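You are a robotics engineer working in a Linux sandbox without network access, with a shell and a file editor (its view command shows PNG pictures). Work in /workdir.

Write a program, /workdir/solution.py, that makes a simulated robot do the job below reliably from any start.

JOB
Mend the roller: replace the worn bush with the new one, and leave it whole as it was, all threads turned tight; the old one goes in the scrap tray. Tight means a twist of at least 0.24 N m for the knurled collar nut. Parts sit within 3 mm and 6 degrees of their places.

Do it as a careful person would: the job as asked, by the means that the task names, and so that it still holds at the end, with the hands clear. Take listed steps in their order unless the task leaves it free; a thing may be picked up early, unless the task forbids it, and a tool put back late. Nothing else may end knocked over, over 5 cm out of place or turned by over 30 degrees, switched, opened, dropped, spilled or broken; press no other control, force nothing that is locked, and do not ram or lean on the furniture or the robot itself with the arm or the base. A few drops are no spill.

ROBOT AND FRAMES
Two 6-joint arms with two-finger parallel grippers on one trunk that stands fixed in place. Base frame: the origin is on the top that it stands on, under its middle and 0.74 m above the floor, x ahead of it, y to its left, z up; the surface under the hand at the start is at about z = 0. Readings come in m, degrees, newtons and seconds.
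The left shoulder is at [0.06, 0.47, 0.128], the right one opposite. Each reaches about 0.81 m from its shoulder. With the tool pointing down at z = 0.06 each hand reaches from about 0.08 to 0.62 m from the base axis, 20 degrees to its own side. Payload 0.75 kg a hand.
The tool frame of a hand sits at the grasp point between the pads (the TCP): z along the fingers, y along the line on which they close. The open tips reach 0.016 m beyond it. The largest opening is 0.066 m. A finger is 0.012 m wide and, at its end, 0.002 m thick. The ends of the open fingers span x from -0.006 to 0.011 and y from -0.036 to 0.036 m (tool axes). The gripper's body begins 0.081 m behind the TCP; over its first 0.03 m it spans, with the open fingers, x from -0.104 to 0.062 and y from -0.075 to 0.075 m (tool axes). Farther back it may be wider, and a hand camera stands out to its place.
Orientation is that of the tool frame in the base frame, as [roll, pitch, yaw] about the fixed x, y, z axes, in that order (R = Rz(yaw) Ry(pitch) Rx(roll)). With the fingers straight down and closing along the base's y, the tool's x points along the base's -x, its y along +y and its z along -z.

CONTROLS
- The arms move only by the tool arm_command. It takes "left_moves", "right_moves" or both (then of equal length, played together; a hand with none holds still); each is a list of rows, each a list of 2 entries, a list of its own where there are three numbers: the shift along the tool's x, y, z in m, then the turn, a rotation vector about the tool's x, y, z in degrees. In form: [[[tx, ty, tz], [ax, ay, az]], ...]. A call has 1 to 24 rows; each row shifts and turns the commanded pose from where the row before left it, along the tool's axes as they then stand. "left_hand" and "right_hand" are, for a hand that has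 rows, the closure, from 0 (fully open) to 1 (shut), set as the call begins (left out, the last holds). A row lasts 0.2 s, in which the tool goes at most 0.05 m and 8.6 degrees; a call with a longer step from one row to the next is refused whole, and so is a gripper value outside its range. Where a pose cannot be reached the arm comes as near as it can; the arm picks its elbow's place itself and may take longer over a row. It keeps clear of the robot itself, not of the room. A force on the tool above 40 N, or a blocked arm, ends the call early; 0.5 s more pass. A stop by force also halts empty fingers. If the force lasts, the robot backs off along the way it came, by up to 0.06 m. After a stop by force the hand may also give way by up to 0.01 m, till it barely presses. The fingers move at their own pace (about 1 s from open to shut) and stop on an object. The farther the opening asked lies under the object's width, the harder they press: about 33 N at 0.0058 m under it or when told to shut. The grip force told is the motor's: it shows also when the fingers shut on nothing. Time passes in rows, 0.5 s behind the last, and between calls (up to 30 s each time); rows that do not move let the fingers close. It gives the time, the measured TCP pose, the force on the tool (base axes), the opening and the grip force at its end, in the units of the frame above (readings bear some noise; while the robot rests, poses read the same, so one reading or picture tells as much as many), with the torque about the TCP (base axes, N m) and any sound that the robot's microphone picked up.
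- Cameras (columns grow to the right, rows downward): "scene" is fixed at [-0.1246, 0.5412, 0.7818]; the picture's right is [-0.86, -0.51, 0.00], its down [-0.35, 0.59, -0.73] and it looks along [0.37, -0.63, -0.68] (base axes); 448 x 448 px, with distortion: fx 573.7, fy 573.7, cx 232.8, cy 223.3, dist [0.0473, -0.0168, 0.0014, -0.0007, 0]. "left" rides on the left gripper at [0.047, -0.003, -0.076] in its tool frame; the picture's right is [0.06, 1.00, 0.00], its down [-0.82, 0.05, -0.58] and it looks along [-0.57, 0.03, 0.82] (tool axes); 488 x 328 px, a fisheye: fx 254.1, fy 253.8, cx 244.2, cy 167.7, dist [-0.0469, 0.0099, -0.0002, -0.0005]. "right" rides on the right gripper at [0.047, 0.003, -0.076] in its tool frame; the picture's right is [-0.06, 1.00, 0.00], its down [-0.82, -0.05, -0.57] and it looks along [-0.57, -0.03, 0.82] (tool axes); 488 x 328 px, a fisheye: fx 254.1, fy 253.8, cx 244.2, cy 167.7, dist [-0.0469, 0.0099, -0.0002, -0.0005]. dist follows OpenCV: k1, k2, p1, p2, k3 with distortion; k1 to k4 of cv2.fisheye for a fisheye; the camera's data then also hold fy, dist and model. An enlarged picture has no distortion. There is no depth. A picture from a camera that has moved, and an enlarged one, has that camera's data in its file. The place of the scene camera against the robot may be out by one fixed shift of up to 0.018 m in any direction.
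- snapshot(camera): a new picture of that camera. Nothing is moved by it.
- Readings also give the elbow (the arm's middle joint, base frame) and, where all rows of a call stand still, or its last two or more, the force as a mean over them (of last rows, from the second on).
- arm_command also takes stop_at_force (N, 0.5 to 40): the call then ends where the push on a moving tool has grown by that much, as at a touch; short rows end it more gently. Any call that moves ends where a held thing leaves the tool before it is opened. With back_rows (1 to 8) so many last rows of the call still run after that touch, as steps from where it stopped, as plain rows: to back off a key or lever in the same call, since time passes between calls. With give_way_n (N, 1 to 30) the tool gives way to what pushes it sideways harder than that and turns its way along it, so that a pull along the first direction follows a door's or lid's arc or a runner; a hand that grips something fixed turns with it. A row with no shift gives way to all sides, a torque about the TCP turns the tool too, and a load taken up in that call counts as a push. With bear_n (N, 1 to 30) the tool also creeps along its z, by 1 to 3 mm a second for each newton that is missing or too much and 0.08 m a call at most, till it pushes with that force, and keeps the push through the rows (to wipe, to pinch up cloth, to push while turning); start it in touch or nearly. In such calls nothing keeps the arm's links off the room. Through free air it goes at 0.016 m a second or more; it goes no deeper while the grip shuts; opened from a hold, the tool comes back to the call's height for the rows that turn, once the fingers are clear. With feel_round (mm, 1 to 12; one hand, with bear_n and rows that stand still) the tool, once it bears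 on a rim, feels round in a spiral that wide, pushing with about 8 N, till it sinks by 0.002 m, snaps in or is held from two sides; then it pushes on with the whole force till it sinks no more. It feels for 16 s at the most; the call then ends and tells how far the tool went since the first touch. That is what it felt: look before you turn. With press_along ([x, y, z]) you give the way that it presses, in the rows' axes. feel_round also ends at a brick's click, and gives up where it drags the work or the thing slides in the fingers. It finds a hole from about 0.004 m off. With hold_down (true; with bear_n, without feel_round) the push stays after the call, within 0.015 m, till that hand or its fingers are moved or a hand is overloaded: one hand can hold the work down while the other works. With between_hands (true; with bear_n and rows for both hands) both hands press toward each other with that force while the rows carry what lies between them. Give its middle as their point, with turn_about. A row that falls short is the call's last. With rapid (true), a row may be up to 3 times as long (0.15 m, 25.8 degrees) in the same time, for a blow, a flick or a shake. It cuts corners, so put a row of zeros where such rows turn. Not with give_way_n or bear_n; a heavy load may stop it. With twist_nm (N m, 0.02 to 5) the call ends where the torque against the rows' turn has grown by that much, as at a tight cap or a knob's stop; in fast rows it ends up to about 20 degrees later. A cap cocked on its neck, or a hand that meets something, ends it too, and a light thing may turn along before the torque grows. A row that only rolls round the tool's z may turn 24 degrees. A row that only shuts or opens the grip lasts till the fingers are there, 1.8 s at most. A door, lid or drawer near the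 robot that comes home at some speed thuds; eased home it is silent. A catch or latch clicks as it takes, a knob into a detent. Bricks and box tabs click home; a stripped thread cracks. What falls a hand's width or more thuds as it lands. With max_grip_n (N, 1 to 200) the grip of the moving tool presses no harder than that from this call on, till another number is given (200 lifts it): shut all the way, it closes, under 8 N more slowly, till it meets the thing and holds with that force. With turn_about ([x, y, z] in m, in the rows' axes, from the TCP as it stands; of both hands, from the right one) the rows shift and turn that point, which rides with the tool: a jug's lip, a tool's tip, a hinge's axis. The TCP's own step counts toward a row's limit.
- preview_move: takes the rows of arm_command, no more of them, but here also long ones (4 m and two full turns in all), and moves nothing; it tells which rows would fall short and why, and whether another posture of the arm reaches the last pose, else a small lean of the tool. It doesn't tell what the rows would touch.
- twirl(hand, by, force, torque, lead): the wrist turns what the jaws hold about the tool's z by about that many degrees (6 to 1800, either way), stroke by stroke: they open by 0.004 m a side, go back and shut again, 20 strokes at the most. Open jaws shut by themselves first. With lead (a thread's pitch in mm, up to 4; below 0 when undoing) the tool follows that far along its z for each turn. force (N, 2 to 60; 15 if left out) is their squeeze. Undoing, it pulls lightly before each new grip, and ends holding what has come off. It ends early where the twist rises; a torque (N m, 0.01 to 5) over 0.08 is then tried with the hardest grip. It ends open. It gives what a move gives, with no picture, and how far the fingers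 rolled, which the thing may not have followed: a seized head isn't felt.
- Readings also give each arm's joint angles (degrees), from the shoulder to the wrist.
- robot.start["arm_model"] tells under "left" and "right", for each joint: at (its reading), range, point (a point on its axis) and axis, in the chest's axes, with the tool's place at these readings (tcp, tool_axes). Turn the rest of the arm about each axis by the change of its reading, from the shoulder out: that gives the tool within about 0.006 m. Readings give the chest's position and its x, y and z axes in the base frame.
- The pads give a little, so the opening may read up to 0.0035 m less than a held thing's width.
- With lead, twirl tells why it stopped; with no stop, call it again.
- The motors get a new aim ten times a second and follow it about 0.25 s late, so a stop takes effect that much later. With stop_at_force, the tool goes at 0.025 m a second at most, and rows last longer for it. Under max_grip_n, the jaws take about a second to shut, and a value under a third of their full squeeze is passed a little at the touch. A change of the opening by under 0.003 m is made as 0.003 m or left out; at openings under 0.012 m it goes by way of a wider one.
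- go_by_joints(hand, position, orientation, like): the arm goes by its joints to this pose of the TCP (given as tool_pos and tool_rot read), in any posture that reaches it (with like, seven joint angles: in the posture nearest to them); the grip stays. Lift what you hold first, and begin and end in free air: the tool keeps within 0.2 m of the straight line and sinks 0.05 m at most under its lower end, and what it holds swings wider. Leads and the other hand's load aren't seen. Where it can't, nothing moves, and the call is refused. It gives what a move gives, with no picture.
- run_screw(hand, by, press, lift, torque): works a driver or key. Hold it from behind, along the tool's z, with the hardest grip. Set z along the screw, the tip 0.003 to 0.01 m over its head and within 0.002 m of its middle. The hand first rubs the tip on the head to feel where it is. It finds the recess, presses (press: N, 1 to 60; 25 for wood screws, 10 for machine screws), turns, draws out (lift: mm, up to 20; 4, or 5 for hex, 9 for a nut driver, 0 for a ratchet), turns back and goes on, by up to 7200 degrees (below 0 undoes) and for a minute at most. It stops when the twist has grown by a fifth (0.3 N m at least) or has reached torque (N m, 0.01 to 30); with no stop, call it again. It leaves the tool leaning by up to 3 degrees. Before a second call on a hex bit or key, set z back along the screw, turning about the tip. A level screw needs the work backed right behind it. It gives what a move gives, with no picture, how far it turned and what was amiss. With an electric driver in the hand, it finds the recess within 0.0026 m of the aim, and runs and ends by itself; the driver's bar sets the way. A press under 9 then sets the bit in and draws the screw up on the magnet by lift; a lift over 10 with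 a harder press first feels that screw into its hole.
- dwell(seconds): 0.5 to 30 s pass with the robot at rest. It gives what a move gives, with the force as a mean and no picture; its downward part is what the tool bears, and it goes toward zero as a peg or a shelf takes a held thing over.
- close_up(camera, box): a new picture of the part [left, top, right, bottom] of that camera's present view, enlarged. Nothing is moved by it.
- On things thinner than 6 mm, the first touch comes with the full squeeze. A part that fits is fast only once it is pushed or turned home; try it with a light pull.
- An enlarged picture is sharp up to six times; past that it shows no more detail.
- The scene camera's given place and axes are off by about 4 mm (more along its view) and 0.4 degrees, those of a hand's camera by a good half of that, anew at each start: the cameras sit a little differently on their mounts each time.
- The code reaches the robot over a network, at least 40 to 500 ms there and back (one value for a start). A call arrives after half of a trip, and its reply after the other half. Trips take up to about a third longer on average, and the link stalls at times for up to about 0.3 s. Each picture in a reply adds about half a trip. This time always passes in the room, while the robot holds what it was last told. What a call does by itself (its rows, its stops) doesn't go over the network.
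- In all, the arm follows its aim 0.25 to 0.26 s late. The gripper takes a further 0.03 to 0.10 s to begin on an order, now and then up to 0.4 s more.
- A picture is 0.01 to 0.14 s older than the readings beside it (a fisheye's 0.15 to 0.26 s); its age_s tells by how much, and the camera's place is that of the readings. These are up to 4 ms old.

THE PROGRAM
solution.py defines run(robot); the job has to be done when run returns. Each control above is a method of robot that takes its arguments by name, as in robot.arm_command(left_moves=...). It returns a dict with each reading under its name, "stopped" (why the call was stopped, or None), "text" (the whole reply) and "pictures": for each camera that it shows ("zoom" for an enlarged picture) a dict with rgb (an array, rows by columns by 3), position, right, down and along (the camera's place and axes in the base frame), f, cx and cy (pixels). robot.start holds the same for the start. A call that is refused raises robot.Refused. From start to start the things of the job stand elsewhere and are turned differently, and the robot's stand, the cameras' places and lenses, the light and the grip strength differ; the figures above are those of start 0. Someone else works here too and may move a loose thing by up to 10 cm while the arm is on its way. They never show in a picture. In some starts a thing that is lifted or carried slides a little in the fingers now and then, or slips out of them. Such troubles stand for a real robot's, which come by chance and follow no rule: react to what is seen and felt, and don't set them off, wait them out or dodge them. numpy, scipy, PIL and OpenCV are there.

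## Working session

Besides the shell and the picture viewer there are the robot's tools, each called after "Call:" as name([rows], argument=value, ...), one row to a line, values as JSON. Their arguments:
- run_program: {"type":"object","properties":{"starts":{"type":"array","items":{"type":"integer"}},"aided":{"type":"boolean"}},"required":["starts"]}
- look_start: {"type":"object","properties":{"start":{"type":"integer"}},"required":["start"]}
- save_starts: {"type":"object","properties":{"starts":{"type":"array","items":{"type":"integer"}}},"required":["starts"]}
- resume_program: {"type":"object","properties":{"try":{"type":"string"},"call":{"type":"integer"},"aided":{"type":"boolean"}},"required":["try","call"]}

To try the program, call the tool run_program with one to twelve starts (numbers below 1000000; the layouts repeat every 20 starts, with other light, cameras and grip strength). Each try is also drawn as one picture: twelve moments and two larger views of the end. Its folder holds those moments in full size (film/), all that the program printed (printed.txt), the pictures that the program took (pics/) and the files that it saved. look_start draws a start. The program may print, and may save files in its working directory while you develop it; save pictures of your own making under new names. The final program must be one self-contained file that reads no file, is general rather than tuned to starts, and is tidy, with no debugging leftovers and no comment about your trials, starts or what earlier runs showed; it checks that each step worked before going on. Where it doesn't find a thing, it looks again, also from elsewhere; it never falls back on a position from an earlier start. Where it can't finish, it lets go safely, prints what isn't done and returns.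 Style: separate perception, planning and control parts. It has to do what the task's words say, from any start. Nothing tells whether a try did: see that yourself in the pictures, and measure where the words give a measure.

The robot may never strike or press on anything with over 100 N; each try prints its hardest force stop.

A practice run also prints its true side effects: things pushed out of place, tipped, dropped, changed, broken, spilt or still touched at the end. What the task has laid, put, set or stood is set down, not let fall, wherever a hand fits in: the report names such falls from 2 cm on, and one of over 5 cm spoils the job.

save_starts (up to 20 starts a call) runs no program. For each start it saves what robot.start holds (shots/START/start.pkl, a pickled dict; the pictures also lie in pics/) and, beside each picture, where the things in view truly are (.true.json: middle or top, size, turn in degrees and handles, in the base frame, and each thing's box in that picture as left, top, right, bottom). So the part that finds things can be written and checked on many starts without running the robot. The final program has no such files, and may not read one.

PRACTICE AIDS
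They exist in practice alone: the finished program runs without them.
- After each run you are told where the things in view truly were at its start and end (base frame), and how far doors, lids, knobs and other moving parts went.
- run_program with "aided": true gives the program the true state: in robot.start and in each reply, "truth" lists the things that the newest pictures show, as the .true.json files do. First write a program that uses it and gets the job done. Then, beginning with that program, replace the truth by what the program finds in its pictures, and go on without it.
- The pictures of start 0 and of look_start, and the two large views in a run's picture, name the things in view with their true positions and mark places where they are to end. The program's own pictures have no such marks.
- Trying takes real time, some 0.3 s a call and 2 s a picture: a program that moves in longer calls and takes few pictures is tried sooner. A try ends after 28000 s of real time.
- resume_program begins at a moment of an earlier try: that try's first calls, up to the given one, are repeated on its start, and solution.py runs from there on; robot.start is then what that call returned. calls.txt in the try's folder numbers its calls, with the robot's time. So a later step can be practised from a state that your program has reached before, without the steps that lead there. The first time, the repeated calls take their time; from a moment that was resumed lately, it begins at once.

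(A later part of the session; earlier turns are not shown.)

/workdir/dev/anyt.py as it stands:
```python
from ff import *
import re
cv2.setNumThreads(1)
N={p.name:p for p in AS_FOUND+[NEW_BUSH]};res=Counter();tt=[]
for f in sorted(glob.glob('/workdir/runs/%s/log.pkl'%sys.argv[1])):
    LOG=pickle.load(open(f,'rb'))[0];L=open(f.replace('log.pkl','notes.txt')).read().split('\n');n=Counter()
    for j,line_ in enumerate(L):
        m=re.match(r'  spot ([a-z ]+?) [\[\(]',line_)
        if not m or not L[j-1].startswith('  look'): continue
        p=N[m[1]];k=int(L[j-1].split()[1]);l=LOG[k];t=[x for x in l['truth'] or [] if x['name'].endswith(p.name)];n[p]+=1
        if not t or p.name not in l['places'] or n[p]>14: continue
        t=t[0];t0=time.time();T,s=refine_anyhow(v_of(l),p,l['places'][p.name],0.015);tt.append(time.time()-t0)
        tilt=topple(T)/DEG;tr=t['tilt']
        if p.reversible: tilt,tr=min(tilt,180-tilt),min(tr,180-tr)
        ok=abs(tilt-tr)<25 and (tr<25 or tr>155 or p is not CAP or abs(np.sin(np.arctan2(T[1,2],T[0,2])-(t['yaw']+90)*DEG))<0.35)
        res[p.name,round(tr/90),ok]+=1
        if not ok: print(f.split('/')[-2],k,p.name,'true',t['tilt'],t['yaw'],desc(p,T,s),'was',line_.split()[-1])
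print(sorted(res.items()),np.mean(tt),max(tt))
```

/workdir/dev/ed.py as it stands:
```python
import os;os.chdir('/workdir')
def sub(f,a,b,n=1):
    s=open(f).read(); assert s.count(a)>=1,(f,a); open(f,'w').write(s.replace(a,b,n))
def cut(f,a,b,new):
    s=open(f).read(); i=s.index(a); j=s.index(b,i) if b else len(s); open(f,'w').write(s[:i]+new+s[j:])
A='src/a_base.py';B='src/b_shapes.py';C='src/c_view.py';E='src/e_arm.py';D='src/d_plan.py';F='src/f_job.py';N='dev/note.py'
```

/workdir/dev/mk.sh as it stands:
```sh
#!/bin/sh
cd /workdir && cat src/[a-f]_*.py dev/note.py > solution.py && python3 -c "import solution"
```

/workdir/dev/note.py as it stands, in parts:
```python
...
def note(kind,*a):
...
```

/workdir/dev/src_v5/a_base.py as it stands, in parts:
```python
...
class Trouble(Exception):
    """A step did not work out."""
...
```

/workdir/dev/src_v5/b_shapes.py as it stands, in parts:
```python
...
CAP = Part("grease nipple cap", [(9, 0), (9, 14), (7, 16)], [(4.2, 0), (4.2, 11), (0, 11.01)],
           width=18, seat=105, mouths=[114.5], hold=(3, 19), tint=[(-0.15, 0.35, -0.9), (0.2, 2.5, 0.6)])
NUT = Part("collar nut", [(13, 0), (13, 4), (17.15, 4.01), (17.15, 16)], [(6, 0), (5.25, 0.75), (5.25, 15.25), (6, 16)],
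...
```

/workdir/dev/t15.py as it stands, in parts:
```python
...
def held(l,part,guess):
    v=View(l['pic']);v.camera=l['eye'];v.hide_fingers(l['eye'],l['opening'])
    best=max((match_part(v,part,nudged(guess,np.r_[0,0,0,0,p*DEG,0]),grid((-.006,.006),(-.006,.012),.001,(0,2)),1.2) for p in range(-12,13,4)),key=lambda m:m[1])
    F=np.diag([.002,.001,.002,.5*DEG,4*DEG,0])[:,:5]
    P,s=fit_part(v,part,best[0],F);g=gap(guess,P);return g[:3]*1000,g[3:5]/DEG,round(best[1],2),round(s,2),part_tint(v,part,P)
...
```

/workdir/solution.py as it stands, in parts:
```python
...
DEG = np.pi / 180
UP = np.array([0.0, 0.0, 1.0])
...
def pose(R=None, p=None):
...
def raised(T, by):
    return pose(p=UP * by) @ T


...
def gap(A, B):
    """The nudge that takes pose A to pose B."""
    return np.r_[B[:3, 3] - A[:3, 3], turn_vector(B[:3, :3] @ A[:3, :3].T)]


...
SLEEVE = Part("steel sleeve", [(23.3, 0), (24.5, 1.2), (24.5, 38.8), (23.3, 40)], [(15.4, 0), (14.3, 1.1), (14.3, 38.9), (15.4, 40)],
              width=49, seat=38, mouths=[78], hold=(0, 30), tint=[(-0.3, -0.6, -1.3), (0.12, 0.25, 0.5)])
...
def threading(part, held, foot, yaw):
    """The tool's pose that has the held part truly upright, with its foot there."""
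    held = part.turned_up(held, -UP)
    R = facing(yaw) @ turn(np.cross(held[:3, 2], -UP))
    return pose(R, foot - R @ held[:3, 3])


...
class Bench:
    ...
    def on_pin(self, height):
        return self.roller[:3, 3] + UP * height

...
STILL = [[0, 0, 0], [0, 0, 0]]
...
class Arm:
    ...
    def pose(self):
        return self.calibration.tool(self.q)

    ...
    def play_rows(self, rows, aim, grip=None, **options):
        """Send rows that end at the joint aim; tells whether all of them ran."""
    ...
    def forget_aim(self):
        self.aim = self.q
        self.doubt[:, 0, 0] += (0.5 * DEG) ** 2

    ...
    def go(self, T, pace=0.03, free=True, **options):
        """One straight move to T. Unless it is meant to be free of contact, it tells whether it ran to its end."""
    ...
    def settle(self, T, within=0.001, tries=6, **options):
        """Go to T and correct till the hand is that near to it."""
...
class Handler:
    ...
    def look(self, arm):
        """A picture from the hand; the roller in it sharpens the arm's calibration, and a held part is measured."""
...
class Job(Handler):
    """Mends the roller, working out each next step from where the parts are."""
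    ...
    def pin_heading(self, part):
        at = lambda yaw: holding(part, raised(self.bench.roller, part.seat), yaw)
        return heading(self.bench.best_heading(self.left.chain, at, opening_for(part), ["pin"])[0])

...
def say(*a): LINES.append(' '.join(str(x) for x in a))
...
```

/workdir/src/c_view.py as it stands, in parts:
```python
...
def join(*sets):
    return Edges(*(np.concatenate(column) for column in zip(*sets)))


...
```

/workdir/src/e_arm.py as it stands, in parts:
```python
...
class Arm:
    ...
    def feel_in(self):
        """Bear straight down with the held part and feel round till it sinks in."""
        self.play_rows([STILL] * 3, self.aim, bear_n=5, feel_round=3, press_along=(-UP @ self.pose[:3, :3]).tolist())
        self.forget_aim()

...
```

```bash
cd /workdir; n=$(grep -n "TROUBLE" runs/038_start128/notes.txt | head -1 | cut -d: -f1); sed -n "$((n-38)),$((n+42))p" runs/038_start128/notes.txt | cut -c1-200
```

```text
  look 61 left t 586.1 fix [0. 0. 0.] 0.0 0 at [-304.2  125.6  121.3] -136
  examined steel sleeve [-74.  387.   23.9] tilt 64 dir 83 0.28 truth [([0.053, 0.318, 0.02], 0, -139.0)]
pick_up left steel sleeve call 294
  look 62 left t 598.9 fix [0. 0. 0.] 0.0 0 at [-366.6  232.    85.6] -97
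  spot steel sleeve (array([-78.6, 377.2,  15.2]), array([0.1, 0.9, 0.4])) 0.17
  search steel sleeve [55.4 84.3  0.3] 0.15
find steel sleeve call 296
  look 63 left t 604.4 fix [-0.4  0.6  0.5] 0.92 194 at [-381.2  177.3  171.8] -13
  guess steel sleeve [ 45. 325.  20.] 1.08
  look 64 left t 613.3 fix [-0.2  0.5  0.4] 0.9 123 at [-244.9  110.6  121.5] 4
  look 65 left t 618.6 fix [-0.  -0.1 -0.6] 0.9 137 at [-134.9  131.9  117.6] -95
  examined steel sleeve [ 56. 321.  19.] tilt 0 dir 0 0.69 truth [([0.053, 0.318, 0.02], 0, -139.0)]
pick_up left steel sleeve call 302
  look 66 left t 632.9 fix [ 0.   0.1 -0.3] 0.91 51 at [-235.7  168.3   84.1] -76
  spot steel sleeve [ 56.4 321.   -0.1] 0.84
put_on steel sleeve call 311
  held steel sleeve [-0.8  0.3 29.8] [-0.2  0.1] 0.79 0.0486
  look 67 left t 654.1 fix [0.1 0.3 0.1] 0.87 109 at [ -2.3  -1.9 158. ] 45
  held steel sleeve [-0.8  0.3 29.8] [-0.3 -0. ] 0.77 0.0486
  look 68 left t 662.5 fix [-0.1 -0.1 -0.1] 0.87 116 at [  0.9  -0.3 113.2] 45
  ! 325 arm_command ['the left tool went since the first touch: [-0.0013, 0.0021, -0.0004]']
  entered [-0.5  0.   7.3] [-1.  -0.7 -0.6] [ 0.1 -0.2 -2.9]
  held steel sleeve [-1.4  0.4 29.8] [ 1.3 -0.2] 0.77 0.0486
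  look 69 left t 692.3 fix [ 0.1 -0.1  0.1] 0.86 113 at [ -1.4  -0.9 108.6] 46
  ! 334 arm_command ['the left tool went since the first touch: [0.0053, 0.0088, 0.0003]']
  entered [6.2 7.9 7.6] [-1.1 -0.5 -0.3] [-3.7  3.4  3.4]
  held steel sleeve [ 0.1  0.4 29.7] [-3.  -0.3] 0.78 0.0486
  look 70 left t 717.5 fix [0.4 0.  0. ] 0.81 110 at [  6.5   1.6 107.6] 45
  ! 343 arm_command ['the left tool went since the first touch: [0.0007, 0.0016, -0.0001]']
  entered [ 1.  -1.   7.3] [-0.6 -0.2 -0.3] [0.5 0.6 7. ]
  held steel sleeve [-0.   0.5 29.6] [-2.9 -0.5] 0.79 0.0488
  look 71 left t 747.6 fix [ 0.3  0.5 -0.1] 0.86 101 at [ -2.4   0.4 108.1] 45
  ! 351 arm_command ['the left tool went since the first touch: [0.0035, 0.0018, -0.0001]']
  entered [5.1 0.1 7.6] [-0.6 -0.6 -1.4] [-2.4  0.1  1.1]
  held steel sleeve [ 0.   0.5 29.5] [-3.  -0.6] 0.78 0.0488
  look 72 left t 775.9 fix [-0.2 -0.2  0.2] 0.86 103 at [ -0.2  -1.5 112.4] 45
  ! 360 arm_command ['the left tool went since the first touch: [0.0072, 0.006, 0.0005]']
  entered [7.3 5.2 8. ] [-0.3 -0.1 -0.1] [-4.6  5.6  4.6]
TROUBLE the steel sleeve does not go on the pin
recover  call 360
set_down left left [301.1 155.  148.7] call 363
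  held steel sleeve [ 0.3  0.5 29.4] [-3.5 -0.5] 0.8 0.0486
  look 73 left t 811.8 fix [-0.  -0.4 -0.2] 1.0 26 at [   2.5 -175.5  122.2] 0
  bare [300.  30.   0.] seen 0.64 other 0.00
  held steel sleeve [ 0.3  0.5 29.4] [-3.5 -0.5] 0.77 0.0486
  look 74 left t 817.0 fix [0. 0. 0.] 1.0 17 at [   3.6 -123.2   53.5] 0
  push depth 3.2 lag 2.7 moved 5.5 F 3.4 give 6.5
  push depth 6.5 lag 5.8 moved 0.1 F -0.3 give 6.5
  push depth 9.8 lag 8.9 moved 0.2 F 10.8 give 6.5
  touch -0.9
  look 75 left t 831.0 fix [ 0.5 -0.6  0.2] 0.84 32 at [   4.5 -125.    91.6] 0
  spot steel sleeve [300.8  28.3  -0.4] 0.77
pick_up left steel sleeve call 377
  look 76 left t 835.0 fix [ 0.1 -0.2 -0. ] 0.91 29 at [   4.7 -126.3   83.8] 0
  spot steel sleeve [301.1  28.5  -0.7] 0.8
put_on steel sleeve call 387
  held steel sleeve [-0.8  0.2 30.7] [0.2 0.1] 0.78 0.0486
  look 77 left t 859.4 fix [0.2 0.4 0.1] 0.89 115 at [ -1.1  -0.8 165.1] 45
  held steel sleeve [-0.8  0.3 30.8] [0.2 0. ] 0.76 0.0486
  look 78 left t 864.6 fix [-0.1 -0.4  1.1] 0.84 113 at [ -0.1  -1.  114.8] 45
  ! 397 arm_command ['the left tool went since the first touch: [-0.0011, -0.0001, -0.0005]']
  entered [ 0.1 -1.8  8.3] [-0.5 -0.6  1.2] [ 5.  -3.   5.6]
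  held steel sleeve [-0.9  0.3 30.4] [ 0.5 -0.3] 0.76 0.0488
  look 79 left t 887.9 fix [ 0.4  0.3 -0.8] 0.81 115 at [ -4.4   1.1 109.4] 44
  ! 405 arm_command ['the left tool went since the first touch: [0.0005, 0.0002, -0.0404]', 'stopped in row 3 (left hand): it sank and bears again, or is held from two sides; the commanded pose is now
  entered [  0.8   0.1 -32.8] [-0.4 -0.1 -0. ] [-1.2  1.2  0.6]
  push depth 3.1 lag 3.2 moved 0.1 F 7.4 give 6.2
  seat [ 0.8 -0.   0.1] [-0.3 -0.2 -0. ] [-0.7  0.7  8. ]
  look 80 left t 918.2 fix [ 0.1  0.1 -0.3] 0.81 166 at [  0.3  -0.5 147.8] 45
  height steel sleeve [294.1 153.   39. ] 0.65
pick_up left thrust collar call 409
  look 81 left t 922.8 fix [-0.5  0.2  0.2] 0.93 106 at [-231.5   18.3   73.3] 0
  spot thrust collar [ 58.  170.7  -0.2] 0.92
put_on thrust collar call 417
  held thrust collar [ 2.1  0.3 16.9] [-0.8 -0.2] 0.73 0.0412
  look 82 left t 943.1 fix [ 0.2  0.1 -0.2] 0.97 93 at [  5.9  -2.3 150.1] 0
  held thrust collar [ 2.1  0.3 16.9] [-0.6 -0.1] 0.74 0.0412
  look 83 left t 950.1 fix [-0.2 -0.1 -0.1] 0.99 93 at [  1.6   0.9 135.9] 0
  entered [-0.  -1.4 -1. ] [-0.   0.1 -0.1] [ 0.9 -1.6  1.2]
  held thrust collar [ 2.1  0.3 16.9] [-0.7 -0. ] 0.74 0.0412
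  look 84 left t 956.4 fix [ 0.3  0.2 -0. ] 0.88 81 at [  2.8   1.3 120.3] 0
```

```bash
cd /workdir; python3 - <<'EOF'
import glob,re
for f in sorted(glob.glob('runs/03[3-8]*/notes.txt')):
    t=open(f).read()
    out=[]
    for seg in t.split('put_on ')[1:]:
        if not seg.startswith('steel'): continue
        seg=re.split(r'\n(?=[a-zA-Z])',seg)[0]
        out+=[str([round(float(x)*1000,1) for x in m.split(',')]) for m in re.findall(r'first touch: \[([^\]]*)\]',seg)]+['|']
    print(f.split('/')[1],' '.join(out))
EOF
cd dev; cat g2.py | head -20
```

```text
033_start116 [-0.5, 1.0, -11.5] |
033_start117 [8.1, 5.9, 0.2] [0.3, 0.2, -40.3] |
033_start118 [-0.9, 1.3, -40.7] |
033_start119 [-0.1, 2.3, -30.7] |
033_start120 [-0.9, -0.4, -5.7] |
033_start121 [-1.1, 1.0, -8.0] |
033_start122 [0.0, 1.8, -40.4] |
033_start123 [0.8, 1.5, -40.7] |
033_start124 [-1.1, 0.2, -0.8] |
033_start125 [-1.5, 0.3, -40.2] |
033_start126 [0.5, 1.6, -39.9] |
033_start127 [-8.9, -1.0, -1.0] [2.2, 1.2, 0.0] [0.2, 1.1, -40.4] |
034_start128 
034_start129 | [0.4, 0.6, -40.6] |
034_start130 [1.1, 1.4, -30.9] |
034_start131 [3.2, 1.2, 1.8] [-1.3, -0.8, 0.0] [1.1, 0.9, -40.4] |
034_start132 
034_start133 [-1.8, 3.6, -40.2] |
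034_start134 [0.3, 2.0, -40.8] |
034_start135 
035_start128 
035_start136 
035_start137 
038_start128 [-1.3, 2.1, -0.4] [5.3, 8.8, 0.3] [0.7, 1.6, -0.1] [3.5, 1.8, -0.1] [7.2, 6.0, 0.5] | [-1.1, -0.1, -0.5] [0.5, 0.2, -40.4] |
038_start136 [-0.7, 2.4, -18.2] |
038_start138 [-0.2, 1.3, -40.7] |
038_start141 [0.0, 0.9, -22.2] |
038_start145 [-0.4, 0.1, -40.8] |
038_start146 [-1.2, 2.4, -40.2] |
038_start152 [-0.5, 1.5, -22.8] |
038_start155 |
038_start156 [0.5, 2.4, -14.0] |
038_start159 [-0.9, 3.1, -40.7] |
038_start166 [0.5, 0.9, -40.5] |
038_start171 [-0.6, 1.7, -40.7] |
from ff import *
# run:k:part ...  enlarged crops round a part (held, else place, else on pin)
N={p.name:p for p in AS_FOUND+[NEW_BUSH]};ims=[];cache={}
for a in sys.argv[1:]:
    run,k,name=a.split(':');k=int(k);p=[v for n,v in N.items() if name in n][0]
    LOG=cache.setdefault(run,None) or pickle.load(open('/workdir/runs/%s/log.pkl'%run,'rb'))[0];cache[run]=LOG
    l=LOG[k];v=v_of(l)
    if l['part']==p.name: T=l['tool']@l['held']
    elif p.name in l['places']: T=l['places'][p.name]
    elif p.name in l['stack']: T=raised(l['roller'],p.seat)
    else: T=next(x['places'][p.name] for x in LOG[k:] if p.name in x['places'])
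    c=v.project(p.middle(T));r=max(24,int(np.abs(v.project(apply(T,p.hull()))-c).max()*1.15))
    im=cv2.getRectSubPix(np.ascontiguousarray(v.rgb[...,::-1]).astype(np.uint8),(2*r,2*r),tuple(map(float,c)))
    im=cv2.resize(im,(400,400),interpolation=cv2.INTER_CUBIC);cv2.putText(im,a,(5,20),0,.55,(255,255,255),1);ims.append(im)
while len(ims)%4: ims.append(ims[0]*0)
cv2.imwrite('a.png',np.vstack([np.hstack(ims[i:i+4]) for i in range(0,len(ims),4)]))
```

```bash
cd /workdir; ls dev | tr '\n' ' '; for d in dev/src_v*; do echo "== $d"; sed -n '/def enter/,/def slide_on/p' $d/f_job.py | head -30; done; cd dev; (time python3 anyt.py '03[0-2]*') 2>&1 | tail -8
```

```text
a.png anyt.py arm.py b.png ba.pkl ba.py ba0.py cal.pkl capset.pkl capset.py capt.pkl capt.py capt2.py chaos.py common.py ed.py ent.py exam.py exp_enter.py exp_prev.py exp_prev2.py exp_right.py ff.py ff2.py ff3.py ff4.py ff5.py ff6.py fing.py flip.py flip2.py g1.py g2.py g3.py geo.py keep.py keep2.py keep3.py kin.py lib.py m_scene_0.png m_scene_1.png mk.sh mkc.sh mkf.sh mkr.sh mks.sh mont.py moves.py n.sh note.py nutfit.py nutfit2.py post.py prof.py sc.py sheet.py src_v1 src_v2 src_v3 src_v4 src_v5 st.py stats.py sum.py surv.py t1.py t10.py t11.py t12.py t13.py t14.py t15.py t16.py t2.py t20.py t21.py t22.py t23.py t24.py t3.py t4.py t5.py t6.py t7.py t8.py t9.py tb.py tint2.py tr.py wood.py wood2.py wood3.py x1.py x2.py x3.py x4.py x5.py x6.py == dev/src_v1
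== dev/src_v2
    def enter(self, at, mouth, depth):
        """Line the held part up over a close fit and lower it that far in; at(height) is the hand's pose for it."""
        arm = self.left
        for attempt in range(8):
            aside = pose(p=0.0012 * np.array([np.cos(2.4 * attempt), np.sin(2.4 * attempt), 0]) * (attempt > 1))
            arm.go(aside @ at(mouth + 0.006), pace=0.006, free=False)
            self.look(arm)
            arm.settle(aside @ at(mouth + 0.003), 0.0007)
            arm.go(aside @ at(mouth - depth), pace=0.002, free=False)
            note("entered", arm, aside @ at(mouth - depth))
            if arm.pose[2, 3] < at(mouth - depth)[2, 3] + 0.0035:
                return
        raise Trouble(f"the {arm.part.name} does not go on the pin")

    def slide_on(self, part, yaw, rest):
== dev/src_v3
    def enter(self, at, mouth, depth):
        """Line the held part up over a close fit and lower it that far in; at(height) is the hand's pose for it.

        A part that has stopped on the rim is felt in, and so is the sleeve, which has hardly any lead-in.
        """
        arm = self.left
        is_in = lambda: arm.pose[2, 3] < at(mouth - depth)[2, 3] + 0.0035
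        for attempt in range(5):
            if is_in():
                return
            arm.go(at(mouth + 0.006), pace=0.006, free=False)
            self.look(arm)
            arm.settle(at(mouth + 0.003), 0.0007)
            if attempt or arm.part is SLEEVE:
                arm.feel_in()
            else:
                arm.go(at(mouth - depth), pace=0.002, free=False)
            note("entered", arm, at(mouth - depth))
        if not is_in():
            raise Trouble(f"the {arm.part.name} does not go on the pin")

    def slide_on(self, part, yaw, rest):
== dev/src_v4
    def enter(self, at, mouth, depth):
        """Line the held part up over a close fit and lower it that far in; at(height) is the hand's pose for it.

        A part that has stopped on the rim is felt in, and so is the sleeve, which has hardly any lead-in.
        """
        arm = self.left
        is_in = lambda: arm.pose[2, 3] < at(mouth - depth)[2, 3] + 0.0035
        for attempt in range(5):
            if is_in():
                return
            arm.go(at(mouth + 0.006), pace=0.006, free=False)
            self.look(arm)
            arm.settle(at(mouth + 0.003), 0.0007)
            if attempt or arm.part is SLEEVE:
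                arm.feel_in()
            else:
                arm.go(at(mouth - depth), pace=0.002, free=False)
            note("entered", arm, at(mouth - depth))
        if not is_in():
            raise Trouble(f"the {arm.part.name} does not go on the pin")

    def slide_on(self, part, yaw, rest):
== dev/src_v5
    def enter(self, at, mouth, depth):
        """Line the held part up over a close fit and lower it that far in; at(height) is the hand's pose for it.

        A part that has stopped on the rim is felt in, and so is the sleeve, which has hardly any lead-in.
        """
        arm = self.left
        is_in = lambda: arm.pose[2, 3] < at(mouth - depth)[2, 3] + 0.0035
        for attempt in range(5):
            if is_in():
                return
            arm.go(at(mouth + 0.006), pace=0.006, free=False)
            self.look(arm)
            arm.settle(at(mouth + 0.003), 0.0007)
            if attempt or arm.part is SLEEVE:
                arm.feel_in()
            else:
                arm.go(at(mouth - depth), pace=0.002, free=False)
            note("entered", arm, at(mouth - depth))
        if not is_in():
            raise Trouble(f"the {arm.part.name} does not go on the pin")

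    def slide_on(self, part, yaw, rest):
031_start112 11 grease nipple cap true 90 109.0 [122.46 213.53   6.99] tilt 77 dir -70 score 0.05 was 0.05
031_start112 29 grease nipple cap true 134 102.0 [ 99.06 164.36  12.06] tilt 90 dir -65 score 0.57 was 0.6
032_start112 21 grease nipple cap true 90 -40.0 [122.97 203.1    4.85] tilt 90 dir -43 score 0.61 was 0.62
[(('collar nut', 0, True), 26), (('collar nut', 1, True), 29), (('collar nut', 2, True), 5), (('grease nipple cap', 0, True), 29), (('grease nipple cap', 1, np.False_), 3), (('grease nipple cap', 1, np.True_), 30), (('grease nipple cap', 2, True), 7), (('new bush', 0, True), 10), (('new bush', 1, True), 15), (('steel sleeve', 0, True), 8), (('steel sleeve', 1, True), 1), (('thrust collar', 0, True), 20), (('thrust collar', 1, True), 1), (('worn bush', 0, True), 16)] 0.6331654512882232 1.3348352909088135

real	2m8.307s
user	2m7.182s
sys	0m1.120s
```

```bash
cd /workdir; cat dev/exp_enter.py; cat dev/ent.py; grep -l "EXP\|trial" runs/0*/notes.txt runs/0*/printed.txt 2>/dev/null | head; python3 - <<'EOF'
exec(open('/workdir/dev/ed.py').read())
sub(B,"tint=[(-0.15, 0.35, -0.9), (0.2, 2.5, 0.6)]","tint=[(-0.15, 0.35, -1.0), (0.3, 2.5, 0.6)]")
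EOF
cd dev; python3 anyt.py '03[0-2]*' | tail -8
```

```text
def _stir(self,T,radius,turns=2,n=10):
    angles=np.arange(1,turns*n+1)*2*np.pi/n
    way=[self.q]
    for a in angles:
        way.append(self.calibration.joints(pose(p=radius*min(a/(2*np.pi),1)*np.array([np.cos(a),np.sin(a),0]))@T,way[-1]))
    way.append(self.calibration.joints(T,way[-1]))
    self.follow(way,free=False)
_deliver=Job.deliver
class Done(BaseException): pass
def deliver(self,arm):
    if arm.part is not SLEEVE: return _deliver(self,arm)
    part=SLEEVE;yaw=self.pin_heading(part);mouth=part.mouths[0]
    at=lambda h: threading(part,arm.held,self.bench.on_pin(h),yaw)
    rng=np.random.default_rng(1)
    offs=[(0,0),(1.2,0),(0,1.2),(-1.2,0),(0,-1.2),(0,0)]
    for o in offs:
      for how in EXP:
        aside=pose(p=np.array([*o,0])/1000)
        arm.go(aside@at(mouth+0.012),pace=0.006,free=False)
        arm.settle(aside@at(mouth+0.014),0.0015)
        arm.go(aside@at(mouth+0.006),pace=0.006,free=False)
        self.look(arm)
        arm.settle(aside@at(mouth+0.003),0.0007)
        g0=gap(at(mouth),arm.pose)[:3]*1000;txt=''
        if how=='plain': arm.go(aside@at(mouth-0.007),pace=0.002,free=False)
        elif how=='stir':
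            arm.go(aside@at(mouth-0.003),pace=0.002,free=False);txt=str(gap(at(mouth),arm.pose)[:3]*1000)
            if arm.pose[2,3]>at(mouth-0.002)[2,3]: _stir(arm,aside@at(mouth-0.003),0.004,3);txt+=str(gap(at(mouth),arm.pose)[:3]*1000)
            arm.go(aside@at(mouth-0.007),pace=0.002,free=False)
        elif how=='feel':
            arm.play_rows([STILL]*3,arm.aim,bear_n=5,feel_round=3);arm.forget_aim()
            txt=str([l for l in arm.reply['text'].split('\n') if not l.startswith(('left','right','chest','time','stops so far')) and l.strip()])[:300]
        g=gap(at(mouth),arm.pose)[:3]*1000
        say('EXP',how,o,'before',g0,'after',g,'IN' if g[2]<-3.5 else 'fail',arm.force,'swing',round(arm.held[0,2]/DEG,1),txt)
        if how=='feel': arm.go(raised(arm.pose,0.01),pace=0.005,free=False)
    raise Done()
Job.deliver=deliver
import glob,re,collections,sys
tot=collections.Counter();bad=collections.defaultdict(list)
for f in sorted(glob.glob('/workdir/runs/*/notes.txt')):
    if int(f.split('/')[-2][:3])<int(sys.argv[1]): continue
    part=None;seq=[]
    def flush():
        if seq:
            tot[part]+=1
            if any(z>3.5 for x,y,z in seq): bad[part].append((f.split('/')[-2],[(x,y,z) for x,y,z in seq][:5]))
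    for l in open(f):
        if l.startswith('put_on'): flush();seq=[];part=' '.join(l.split()[1:-2])
        m=re.match(r'  entered \[(.*?)\]',l)
        if m: seq.append(tuple(map(float,m.group(1).split())))
    flush()
for p in tot:
    print(p,tot[p],len(bad[p]))
    for b in bad[p]: print('   ',b)
runs/028_start11/notes.txt
runs/028_start3/notes.txt
runs/028_start5/notes.txt
runs/029_start11/notes.txt
runs/029_start3/notes.txt
runs/029_start5/notes.txt
runs/031_start105/notes.txt
runs/031_start108/notes.txt
runs/031_start112/notes.txt
runs/032_start105/notes.txt
031_start112 11 grease nipple cap true 90 109.0 [122.46 213.53   6.99] tilt 77 dir -70 score 0.05 was 0.05
031_start112 29 grease nipple cap true 134 102.0 [ 99.06 164.36  12.06] tilt 90 dir -65 score 0.57 was 0.6
032_start112 21 grease nipple cap true 90 -40.0 [122.97 203.1    4.85] tilt 90 dir -43 score 0.61 was 0.62
[(('collar nut', 0, True), 26), (('collar nut', 1, True), 29), (('collar nut', 2, True), 5), (('grease nipple cap', 0, True), 29), (('grease nipple cap', 1, np.False_), 3), (('grease nipple cap', 1, np.True_), 30), (('grease nipple cap', 2, True), 7), (('new bush', 0, True), 10), (('new bush', 1, True), 15), (('steel sleeve', 0, True), 8), (('steel sleeve', 1, True), 1), (('thrust collar', 0, True), 20), (('thrust collar', 1, True), 1), (('worn bush', 0, True), 16)] 0.7164786398410797 1.3246891498565674
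```

```bash
cd /workdir; cat > dev/exp_enter2.py <<'EOF'


_deliver=Job.deliver
class Done(BaseException): pass
def deliver(self,arm):
    if arm.part is not SLEEVE: return _deliver(self,arm)
    part=SLEEVE;yaw=self.pin_heading(part);mouth=part.mouths[0]
    at=lambda h: threading(part,arm.held,self.bench.on_pin(h),yaw)
    res={}
    for o in range(7):
      for how in ('feel','touch','touch2'):
        arm.go(at(mouth+0.012),pace=0.006,free=False)
        arm.settle(at(mouth+0.014),0.0015)
        arm.go(at(mouth+0.006),pace=0.006,free=False)
        self.look(arm)
        arm.settle(at(mouth+0.003),0.0007)
        g0=gap(at(mouth),arm.pose)[:3]*1000;txt=''
        if how!='feel':
            arm.go(at(mouth-0.002),pace=0.002,free=False);txt=str(gap(at(mouth),arm.pose)[:3]*1000)
        arm.play_rows([STILL] * 3, arm.aim, bear_n=5, feel_round=2 if how=='touch2' else 3, press_along=(-UP @ arm.pose[:3, :3]).tolist());arm.forget_aim()
        txt+=str([l.split(':')[-1] for l in arm.reply['text'].split('\n') if 'first touch' in l])
        g=gap(at(mouth),arm.pose)[:3]*1000
        say('EXP',how,'before',g0,'after',g,'IN' if g[2]<-3.5 else 'fail','swing',round(arm.held[0,2]/DEG,1),txt)
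        res[how]=res.get(how,'')+('1' if g[2]<-3.5 else '0')
        arm.go(raised(arm.pose,0.01),pace=0.005,free=False)
    print(res)
    raise Done()
Job.deliver=deliver
EOF
dev/mk.sh; cat dev/exp_enter2.py >> solution.py
```

```text
(no output)
```

Call:
run_program(starts=[128,127,131,117])

```text
start 128: the program ran to its end; ended at 1115 s after 465 calls; force stops 0; side effects: br roller is still touched; picture: runs/039_start128/film.png
truly, at the start (base frame, m): new bush middle [0.285, 0.043, 0.022], turned -103.0 degrees; steel sleeve middle [0.29, 0.15, 0.058], turned -90.0 degrees; thrust collar middle [0.29, 0.15, 0.084], turned -90.0 degrees; knurled collar nut middle [0.29, 0.15, 0.097], turned -90.0 degrees; grease nipple cap middle [0.29, 0.15, 0.113], turned -90.0 degrees; scrap tray top [0.31, -0.2, 0.004], turned -93.0 degrees; roller leaflet middle [0.525, 0.242, 0.133], turned -92.0 degrees; scrap tray middle [0.31, -0.2, 0.018], turned -93.0 degrees
truly, at the end (base frame, m): new bush middle [0.285, 0.043, 0.022], turned -103.0 degrees; steel sleeve middle [0.29, 0.15, 0.063], turned -84.0 degrees; thrust collar middle [0.068, 0.258, 0.005], turned -90.0 degrees; knurled collar nut middle [0.135, 0.116, 0.008], turned 105.0 degrees; grease nipple cap middle [0.136, 0.209, 0.008], turned -90.0 degrees; worn bush middle [0.29, 0.15, 0.056], turned -98.0 degrees; scrap tray top [0.31, -0.2, 0.004], turned -93.0 degrees; roller leaflet middle [0.525, 0.242, 0.133], turned -92.0 degrees; scrap tray middle [0.31, -0.2, 0.018], turned -93.0 degrees
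{'feel': '0010010', 'touch': '1101111', 'touch2': '1101101'}
FAILED Done()
cpu 26 pics 55

start 127: the program ran to its end; ended at 975 s after 413 calls; force stops 0; side effects: br roller is still touched; picture: runs/039_start127/film.png
truly, at the start (base frame, m): new bush middle [0.073, -0.077, 0.022], turned -123.0 degrees; steel sleeve middle [0.24, 0.05, 0.058], turned -90.0 degrees; thrust collar middle [0.24, 0.05, 0.084], turned -90.0 degrees; knurled collar nut middle [0.24, 0.05, 0.097], turned -90.0 degrees; grease nipple cap middle [0.24, 0.05, 0.113], turned -90.0 degrees; scrap tray top [0.303, -0.175, 0.004], turned -71.0 degrees; scrap tray middle [0.303, -0.175, 0.018], turned -71.0 degrees; roller leaflet middle [0.47, 0.176, 0.133], turned -94.0 degrees
truly, at the end (base frame, m): new bush middle [0.073, -0.077, 0.022], turned -123.0 degrees; steel sleeve middle [0.24, 0.051, 0.06], turned -83.0 degrees; thrust collar middle [0.008, 0.16, 0.005], turned -90.0 degrees; knurled collar nut middle [0.09, 0.22, 0.008], turned -107.0 degrees; grease nipple cap middle [0.088, 0.128, 0.008], turned -91.0 degrees; worn bush middle [0.24, 0.05, 0.056], turned -91.0 degrees; scrap tray top [0.303, -0.175, 0.004], turned -71.0 degrees; scrap tray middle [0.303, -0.175, 0.018], turned -71.0 degrees; roller leaflet middle [0.47, 0.176, 0.133], turned -94.0 degrees
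{'feel': '1111111', 'touch': '1111111', 'touch2': '1111111'}
FAILED Done()
cpu 25 pics 54

start 131: the program ran to its end; ended at 1093 s after 449 calls; force stops 0; side effects: br roller is still touched; picture: runs/039_start131/film.png
truly, at the start (base frame, m): new bush middle [0.194, -0.011, 0.022], turned -125.0 degrees; steel sleeve middle [0.29, 0.15, 0.058], turned -90.0 degrees; thrust collar middle [0.29, 0.15, 0.084], turned -90.0 degrees; knurled collar nut middle [0.29, 0.15, 0.097], turned -90.0 degrees; grease nipple cap middle [0.29, 0.15, 0.113], turned -90.0 degrees; scrap tray top [0.31, -0.2, 0.004], turned -93.0 degrees; scrap tray middle [0.31, -0.2, 0.018], turned -93.0 degrees; roller leaflet middle [0.56, 0.204, 0.133], turned -90.0 degrees
truly, at the end (base frame, m): new bush middle [0.194, -0.011, 0.022], turned -125.0 degrees; steel sleeve middle [0.29, 0.151, 0.062], turned -84.0 degrees; thrust collar middle [0.073, 0.254, 0.005], turned -90.0 degrees; knurled collar nut middle [0.141, 0.114, 0.008], turned 102.0 degrees; grease nipple cap middle [0.141, 0.206, 0.008], turned -90.0 degrees; worn bush middle [0.29, 0.15, 0.056], turned -88.0 degrees; scrap tray top [0.31, -0.2, 0.004], turned -93.0 degrees; roller leaflet middle [0.56, 0.204, 0.133], turned -90.0 degrees; scrap tray middle [0.31, -0.2, 0.018], turned -93.0 degrees
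{'feel': '0111011', 'touch': '1101111', 'touch2': '0111101'}
FAILED Done()
cpu 26 pics 55

start 117: the program ran to its end; ended at 1068 s after 469 calls; force stops 0; side effects: br roller is still touched; picture: runs/039_start117/film.png
truly, at the start (base frame, m): new bush middle [0.214, -0.021, 0.022], turned -89.0 degrees; steel sleeve middle [0.29, 0.1, 0.058], turned -90.0 degrees; thrust collar middle [0.29, 0.1, 0.084], turned -90.0 degrees; knurled collar nut middle [0.29, 0.1, 0.097], turned -90.0 degrees; grease nipple cap middle [0.29, 0.1, 0.113], turned -90.0 degrees; scrap tray top [0.332, -0.136, 0.004], turned 87.0 degrees; scrap tray middle [0.332, -0.136, 0.018], turned 87.0 degrees; roller leaflet middle [0.558, 0.173, 0.133], turned -92.0 degrees
truly, at the end (base frame, m): new bush middle [0.214, -0.021, 0.022], turned -89.0 degrees; steel sleeve middle [0.291, 0.1, 0.063], turned -84.0 degrees; thrust collar middle [0.05, 0.159, 0.005], turned -89.0 degrees; knurled collar nut middle [0.136, 0.253, 0.008], turned 105.0 degrees; grease nipple cap middle [0.133, 0.164, 0.008], turned -90.0 degrees; worn bush middle [0.29, 0.1, 0.056], turned -90.0 degrees; scrap tray top [0.332, -0.136, 0.004], turned 87.0 degrees; scrap tray middle [0.332, -0.136, 0.018], turned 87.0 degrees; roller leaflet middle [0.558, 0.173, 0.133], turned -92.0 degrees
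Trouble: the thrust collar slipped from the left hand.
SLIP thrust collar near [ 59.3 155.3 101.7] truth []
{'feel': '0011111', 'touch': '1110111', 'touch2': '1011011'}
FAILED Done()
cpu 38 pics 56
```

```bash
cd /workdir; grep -h "^EXP touch " runs/039_*/notes.txt | cut -c1-170 | sed 's/  */ /g'; grep -h "^EXP.*fail" runs/039_*/notes.txt | grep touch2 | sed 's/  */ /g'
```

```text
EXP touch before [-0.2 -0.1 2.8] after [ 0.6 0.3 -35.4] IN swing 1.7 [-0.6 0.3 0.5][' [0.001, -0.0003, -0.0359]']
EXP touch before [-0.1 -0. 3.1] after [-0.4 -0.8 -8.8] IN swing 9.2 [-1.2 -1.4 -0.5][' [0.0009, 0.0005, -0.0082]']
EXP touch before [0.4 0.4 2.3] after [ 0.3 -0.4 -31. ] IN swing 14.3 [-1. -0.5 0. ][' [0.0015, -0.0002, -0.0312]']
EXP touch before [0.1 0.5 3.2] after [3.2 4.8 0.3] fail swing 16.3 [ 0.2 -1.4 0.7][' [0.0014, 0.0086, -0.0003]']
EXP touch before [0.8 0.3 3.1] after [ 0.6 -0.7 -39.9] IN swing 17.9 [-0.3 0.1 0.3][' [0.0002, 0.0002, -0.0056]']
EXP touch before [ 0.2 -0.5 2.7] after [ -0.6 0.3 -40.2] IN swing 18.0 [-0.2 0.2 -2.1][' [-0.0012, 0.0006, -0.0002]']
EXP touch before [ 0. -0.4 3. ] after [ -0.8 0.4 -40. ] IN swing 17.1 [ 0.7 -0.6 -3.2][' [-0.0012, 0.0008, -0.0003]']
EXP touch before [ 0. -0.1 2.7] after [ 0.1 0.6 -40.8] IN swing 4.5 [ 0.9 0. -0.4][' [-0.001, 0.0012, -0.0012]']
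EXP touch before [-0.3 -0.2 2.6] after [ 1.9 -0.1 -40.2] IN swing 6.9 [ 0.4 -0.5 0.4][' [0.0016, 0.0006, -0.0407]']
EXP touch before [-0.2 0.1 2.6] after [ 0.8 -0.2 -40.1] IN swing 11.3 [-0.6 0.4 0.5][' [0.0012, -0.0005, -0.0405]']
EXP touch before [-0.6 -0.1 2.9] after [ 0.2 0.6 -40.6] IN swing 13.0 [0.1 1.3 0.4][' [-0.0011, 0.0009, -0.0004]']
EXP touch before [0.3 0.5 2.9] after [ 1.5 -0.5 -40.1] IN swing 15.3 [ 0.3 -1.4 -0. ][' [0.0009, 0.0015, -0.0403]']
EXP touch before [ 0.5 -0.3 3.3] after [-0.4 -1.5 -6.2] IN swing 16.4 [-0.4 -1.2 0.1][' [-0.0001, -0.0003, -0.0063]']
EXP touch before [0.3 0. 3.1] after [ 1.3 -0.7 -40.4] IN swing 27.0 [-0.1 0.4 -1.4][' [0.0004, -0.0002, -0.0131]']
EXP touch before [0.1 0.3 2.9] after [ 0.5 0. -40.2] IN swing -4.8 [-1.1 -0.9 0.6][' [0.0011, 0.0014, -0.0406]']
EXP touch before [0.1 0.4 2.7] after [ -0.3 1.4 -40.5] IN swing -5.7 [-0.3 -0.1 -4.9][' [-0.0005, 0.0013, -0.0004]']
EXP touch before [-0.3 0.5 2.9] after [-2.1 -1.5 0.8] fail swing -4.6 [-0.1 -0.5 0.6][' [-0.0022, -0.0009, 0.0003]']
EXP touch before [ 0.5 -1.1 2.9] after [ 0.1 0.2 -14.7] IN swing -7.5 [-0.5 -0.1 0.5][' [0.0007, 0.0004, -0.0151]']
EXP touch before [0.2 0.1 3.5] after [ 0.7 -0.1 -39.9] IN swing -3.9 [ 0.8 -0.2 0.3][' [-0.0002, 0.0002, -0.0404]']
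EXP touch before [-0. 0.3 2.6] after [ -0.9 0.6 -40.1] IN swing -1.0 [ 0.3 0.5 -3.4][' [-0.0017, 0.0001, -0.0003]']
EXP touch before [-0.2 -0.4 2.4] after [ -1.1 0.4 -40.5] IN swing -1.7 [-0.4 0.9 -2.8][' [-0.0015, 0.0004, -0.0006]']
EXP touch before [ 0.2 -0. 3.5] after [ -0.2 1.1 -40.3] IN swing 3.7 [-0.6 0.7 -0.7][' [-0.0004, 0.0004, -0.0003]']
EXP touch before [0.1 0. 3. ] after [ 0. 0.8 -40.1] IN swing 4.9 [-0.1 0.1 -0. ][' [0.0004, 0.0009, -0.0402]']
EXP touch before [-0.1 -0.6 3.7] after [ 1.3 -0.8 0.6] fail swing 7.7 [ 0.7 -0.4 0.3][' [0.0006, -0.0004, 0.0003]']
EXP touch before [-0.2 0.2 2.5] after [ 0.6 0.2 -40.8] IN swing 9.9 [-0.2 0.1 -4.6][' [0.0002, 0.0001, -0.0007]']
EXP touch before [ 0.4 -0.1 2.2] after [-4.3 -2.4 -4.5] IN swing 9.6 [-0.6 0. 0.1][' [-0.0038, -0.0023, -0.0044]']
EXP touch before [ 0. -0.3 3.1] after [ 0.6 -0.3 -40.7] IN swing 21.8 [-0.5 0.3 -1.2][' [0.0004, -0.0005, -0.0005]']
EXP touch before [ 0.1 -0.3 2.5] after [ 0.1 0.2 -40. ] IN swing 21.9 [ 0.1 -0.7 0.5][' [0.0002, 0.0007, -0.0404]']
EXP touch2 before [-0. 0.4 3.3] after [7.1 4.6 1.6] fail swing 14.4 [ 0.4 -0.1 1.2][' [0.0068, 0.0045, 0.0007]']
EXP touch2 before [0.1 0. 3.5] after [ 3. -2.8 0.9] fail swing 17.8 [ 0.7 -0.5 0.6][' [0.0015, -0.0009, 0.0001]']
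EXP touch2 before [ 0.2 -0.5 3. ] after [0.7 0.6 0.6] fail swing -4.5 [ 0.6 -1.1 0.7][' [0.0002, 0.0016, -0.0002]']
EXP touch2 before [-0.4 -0.6 3.1] after [1.8 0.6 0.8] fail swing -1.6 [ 0.3 -1.6 0.6][' [0.0013, 0.0021, 0.0001]']
EXP touch2 before [0.2 0.1 1.4] after [2.4 1.9 0.2] fail swing 3.9 [ 0.5 -0.7 0.5][' [0.002, 0.0025, -0.0001]']
EXP touch2 before [-0.3 0.1 3.9] after [-4.8 1.6 0. ] fail swing 21.7 [0.8 0.1 0.4][' [-0.0057, 0.0017, -0.0005]']
```

```bash
cd /workdir; python3 - <<'EOF'
exec(open('/workdir/dev/ed.py').read())
cut(F,'''        """Line the held part up over a close fit''','''        if not is_in():
            raise Trouble(f"the {arm.part.name} does not go on the pin")''','''        """Line the held part up over a close fit and lower it that far in; at(height) is the hand's pose for it.

        A part that stops on the rim is felt in; the sleeve has hardly any lead-in, so it is only just set on the rim.
        """
        arm = self.left
        is_in = lambda: arm.pose[2, 3] < at(mouth - depth)[2, 3] + 0.0035
        for _ in range(5):
            if is_in():
                return
            arm.go(at(mouth + 0.006), pace=0.006, free=False)
            self.look(arm)
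            arm.settle(at(mouth + 0.003), 0.0007)
            arm.go(at(mouth - (0.002 if arm.part is SLEEVE else depth)), pace=0.002, free=False)
            if not is_in():
                arm.feel_in()
            note("entered", arm, at(mouth - depth))
''')
EOF
for f in runs/0{2[2-9],3[0-9]}_*/notes.txt; do grep -q "CHAOS\|chaos" $f && continue; grep -B4 "^SLIP" $f | grep "SLIP\|left the tool" | sed "s|^|$(echo $f | cut -d/ -f2) |" | cut -c1-170; done | sed 's/the held thing left the tool; the commanded pose is now the measured one//' | head -70
```

```text
024_start11   ! 119 arm_command ['stopped in row 5 (left hand): ']
024_start11 SLIP collar nut near [131.2 119.6  61.1] truth [([0.139, 0.115, 0.008], 0)]
025_start0 SLIP thrust collar near [182.9 210.6 168.2] truth [([0.213, 0.187, 0.039], 0)]
025_start0 SLIP collar nut near [217.5 133.3 168.8] truth [([0.232, 0.137, 0.042], 0)]
025_start2 SLIP steel sleeve near [-141.5  265.3  108.1] truth [([-0.15, 0.231, 0.02], 0)]
025_start2 SLIP new bush near [133.5 103.2 171.6] truth [([0.127, 0.082, 0.034], 0)]
025_start3 SLIP collar nut near [180.6 124.9 169.1] truth [([0.159, 0.138, 0.042], 0)]
025_start4 SLIP grease nipple cap near [116.7 133.9 169.5] truth [([-1.48, 0.142, -0.731], 90)]
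025_start4 SLIP collar nut near [ 39.7 164.8 104.7] truth [([0.041, 0.169, 0.008], 0)]
025_start4 SLIP steel sleeve near [ 88.2 203.8 169.7] truth [([0.065, 0.192, 0.024], 90)]
025_start5 SLIP grease nipple cap near [141.2 165.9 102.9] truth [([0.133, 0.166, 0.008], 0)]
025_start5 SLIP worn bush near [297.7 120.7 198.6] truth [([0.302, 0.068, 0.022], 116)]
025_start6 SLIP thrust collar near [ 51.2 185.8  99.7] truth [([0.045, 0.191, 0.005], 0)]
026_start3 SLIP new bush near [ 238.9 -103.5  120.6] truth [([0.257, -0.083, 0.022], 0)]
026_start5 SLIP new bush near [193.2  93.8 179.5] truth [([0.072, 0.008, 0.017], 98)]
026_start7 SLIP steel sleeve near [160.4 236.5 132.6] truth [([0.105, 0.271, 0.02], 180)]
027_start12   ! 129 arm_command ['stopped in row 7 (left hand): ']
027_start12 SLIP collar nut near [ 91.1 215.  104.1] truth [([0.092, 0.235, 0.008], 0)]
027_start12 SLIP steel sleeve near [153.4  -5.9 187. ] truth [([0.077, -0.012, 0.02], 180)]
027_start13 SLIP steel sleeve near [159.5 118.9 176.6] truth [([0.023, 0.138, 0.02], 180)]
027_start5 SLIP new bush near [192.4  93.3 179.9] truth [([0.109, 0.108, 0.022], 0)]
027_start8 SLIP steel sleeve near [148.9 222.4 134.1] truth [([0.104, 0.245, 0.028], 157)]
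027_start9 SLIP steel sleeve near [-36.3 212.2 170.8] truth [([-0.15, -0.049, 0.025], 90)]
030_start104 SLIP grease nipple cap near [ 50.8 138.2 129.2] truth [([-0.083, 0.287, 0.009], 90)]
030_start104 SLIP steel sleeve near [ 46.7 187.1 126.8] truth [([0.025, 0.159, 0.025], 90)]
030_start107 SLIP steel sleeve near [188.7 214.4 167.5] truth [([0.026, 0.119, 0.02], 0)]
030_start110 SLIP steel sleeve near [247.  120.5 168.9] truth [([0.37, 0.094, 0.02], 180)]
030_start110 SLIP new bush near [198.1 -97.6 130.9] truth [([0.168, -0.082, 0.017], 98)]
030_start113 SLIP steel sleeve near [207.8 270.7 138.4] truth [([-1.094, -1.131, -0.715], 90)]
030_start115   ! 130 arm_command ['heard: thud', 'stopped in row 7 (left hand): ']
030_start115 SLIP collar nut near [225.3 132.  170.2] truth [([0.166, 0.282, 0.008], 180)]
030_start115 SLIP steel sleeve near [227.2 125.6 173. ] truth [([0.033, 0.117, 0.02], 180)]
030_start115 SLIP new bush near [331.6 -75.  117. ] truth [([0.212, -0.111, 0.017], 98)]
030_start9 SLIP new bush near [237.9 -64.6 116.7] truth [([0.087, -0.068, 0.017], 98)]
032_start105   ! 333 arm_command ['stopped in row 14 (left hand): ']
032_start105 SLIP collar nut near [311.7 222.2 168.7] truth [([0.378, 0.376, 0.008], 180)]
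033_start117   ! 270 arm_command ['stopped in row 9 (left hand): ']
033_start117 SLIP new bush near [221.7 -15.8  61.7] truth [([0.215, -0.013, 0.022], 0)]
033_start121   ! 151 arm_command ['stopped in row 9 (left hand): ']
033_start121 SLIP thrust collar near [102.3 154.9 117.3] truth [([0.09, 0.15, 0.084], 0)]
033_start126 SLIP collar nut near [312.9  55.9 113.7] truth [([0.29, 0.05, 0.097], 0)]
033_start127   ! 167 arm_command ['stopped in row 16 (left hand): ']
033_start127 SLIP steel sleeve near [241.   48.9 110.7] truth [([0.24, 0.05, 0.058], 0)]
034_start129 SLIP grease nipple cap near [133.4 136.1 168. ] truth [([-0.098, 0.124, 0.008], 180)]
034_start129 SLIP steel sleeve near [ 45.2 141.  168.6] truth [([0.063, 0.055, 0.025], 90)]
034_start130   ! 177 arm_command ['stopped in row 10 (left hand): ']
034_start130 SLIP steel sleeve near [243.8 101.3  94. ] truth [([0.24, 0.1, 0.058], 0)]
034_start130 SLIP collar nut near [139.6 208.  167.9] truth [([0.125, 0.15, 0.011], 17)]
034_start131 SLIP steel sleeve near [274.5 168.9 165.5] truth [([0.111, 0.166, 0.025], 90)]
034_start132 SLIP grease nipple cap near [207.9 123.5 179.4] truth [([-0.443, 0.171, -0.731], 87)]
034_start133 SLIP steel sleeve near [231.  166.2 177.5] truth [([-0.119, 0.205, 0.025], 90)]
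034_start133 SLIP worn bush near [227.   23.3 135.2] truth [([0.208, -0.001, 0.017], 98)]
034_start134 SLIP collar nut near [ 50.  184.8 166.4] truth [([0.081, 0.142, 0.042], 180)]
034_start135 SLIP grease nipple cap near [243.9 141.2 171.5] truth [([-0.003, 0.198, -0.731], 90)]
038_start155   ! 271 arm_command ['stopped in row 10 (right hand): ']
038_start155 SLIP worn bush near [340.2  -1.4  63.5] truth [([0.332, -0.016, 0.022], 0)]
038_start155   ! 396 arm_command ['stopped in row 16 (left hand): ']
038_start155 SLIP steel sleeve near [251.7 399.8 112.7] truth [([0.206, 0.759, 0.025], 90)]
039_start117   ! 159 arm_command ['heard: thud', 'stopped in row 6 (left hand): ']
039_start117 SLIP thrust collar near [ 59.3 155.3 101.7] truth []
```

```bash
cd /workdir; dev/mk.sh; cp -r src dev/src_v6
```

```text
(no output)
```

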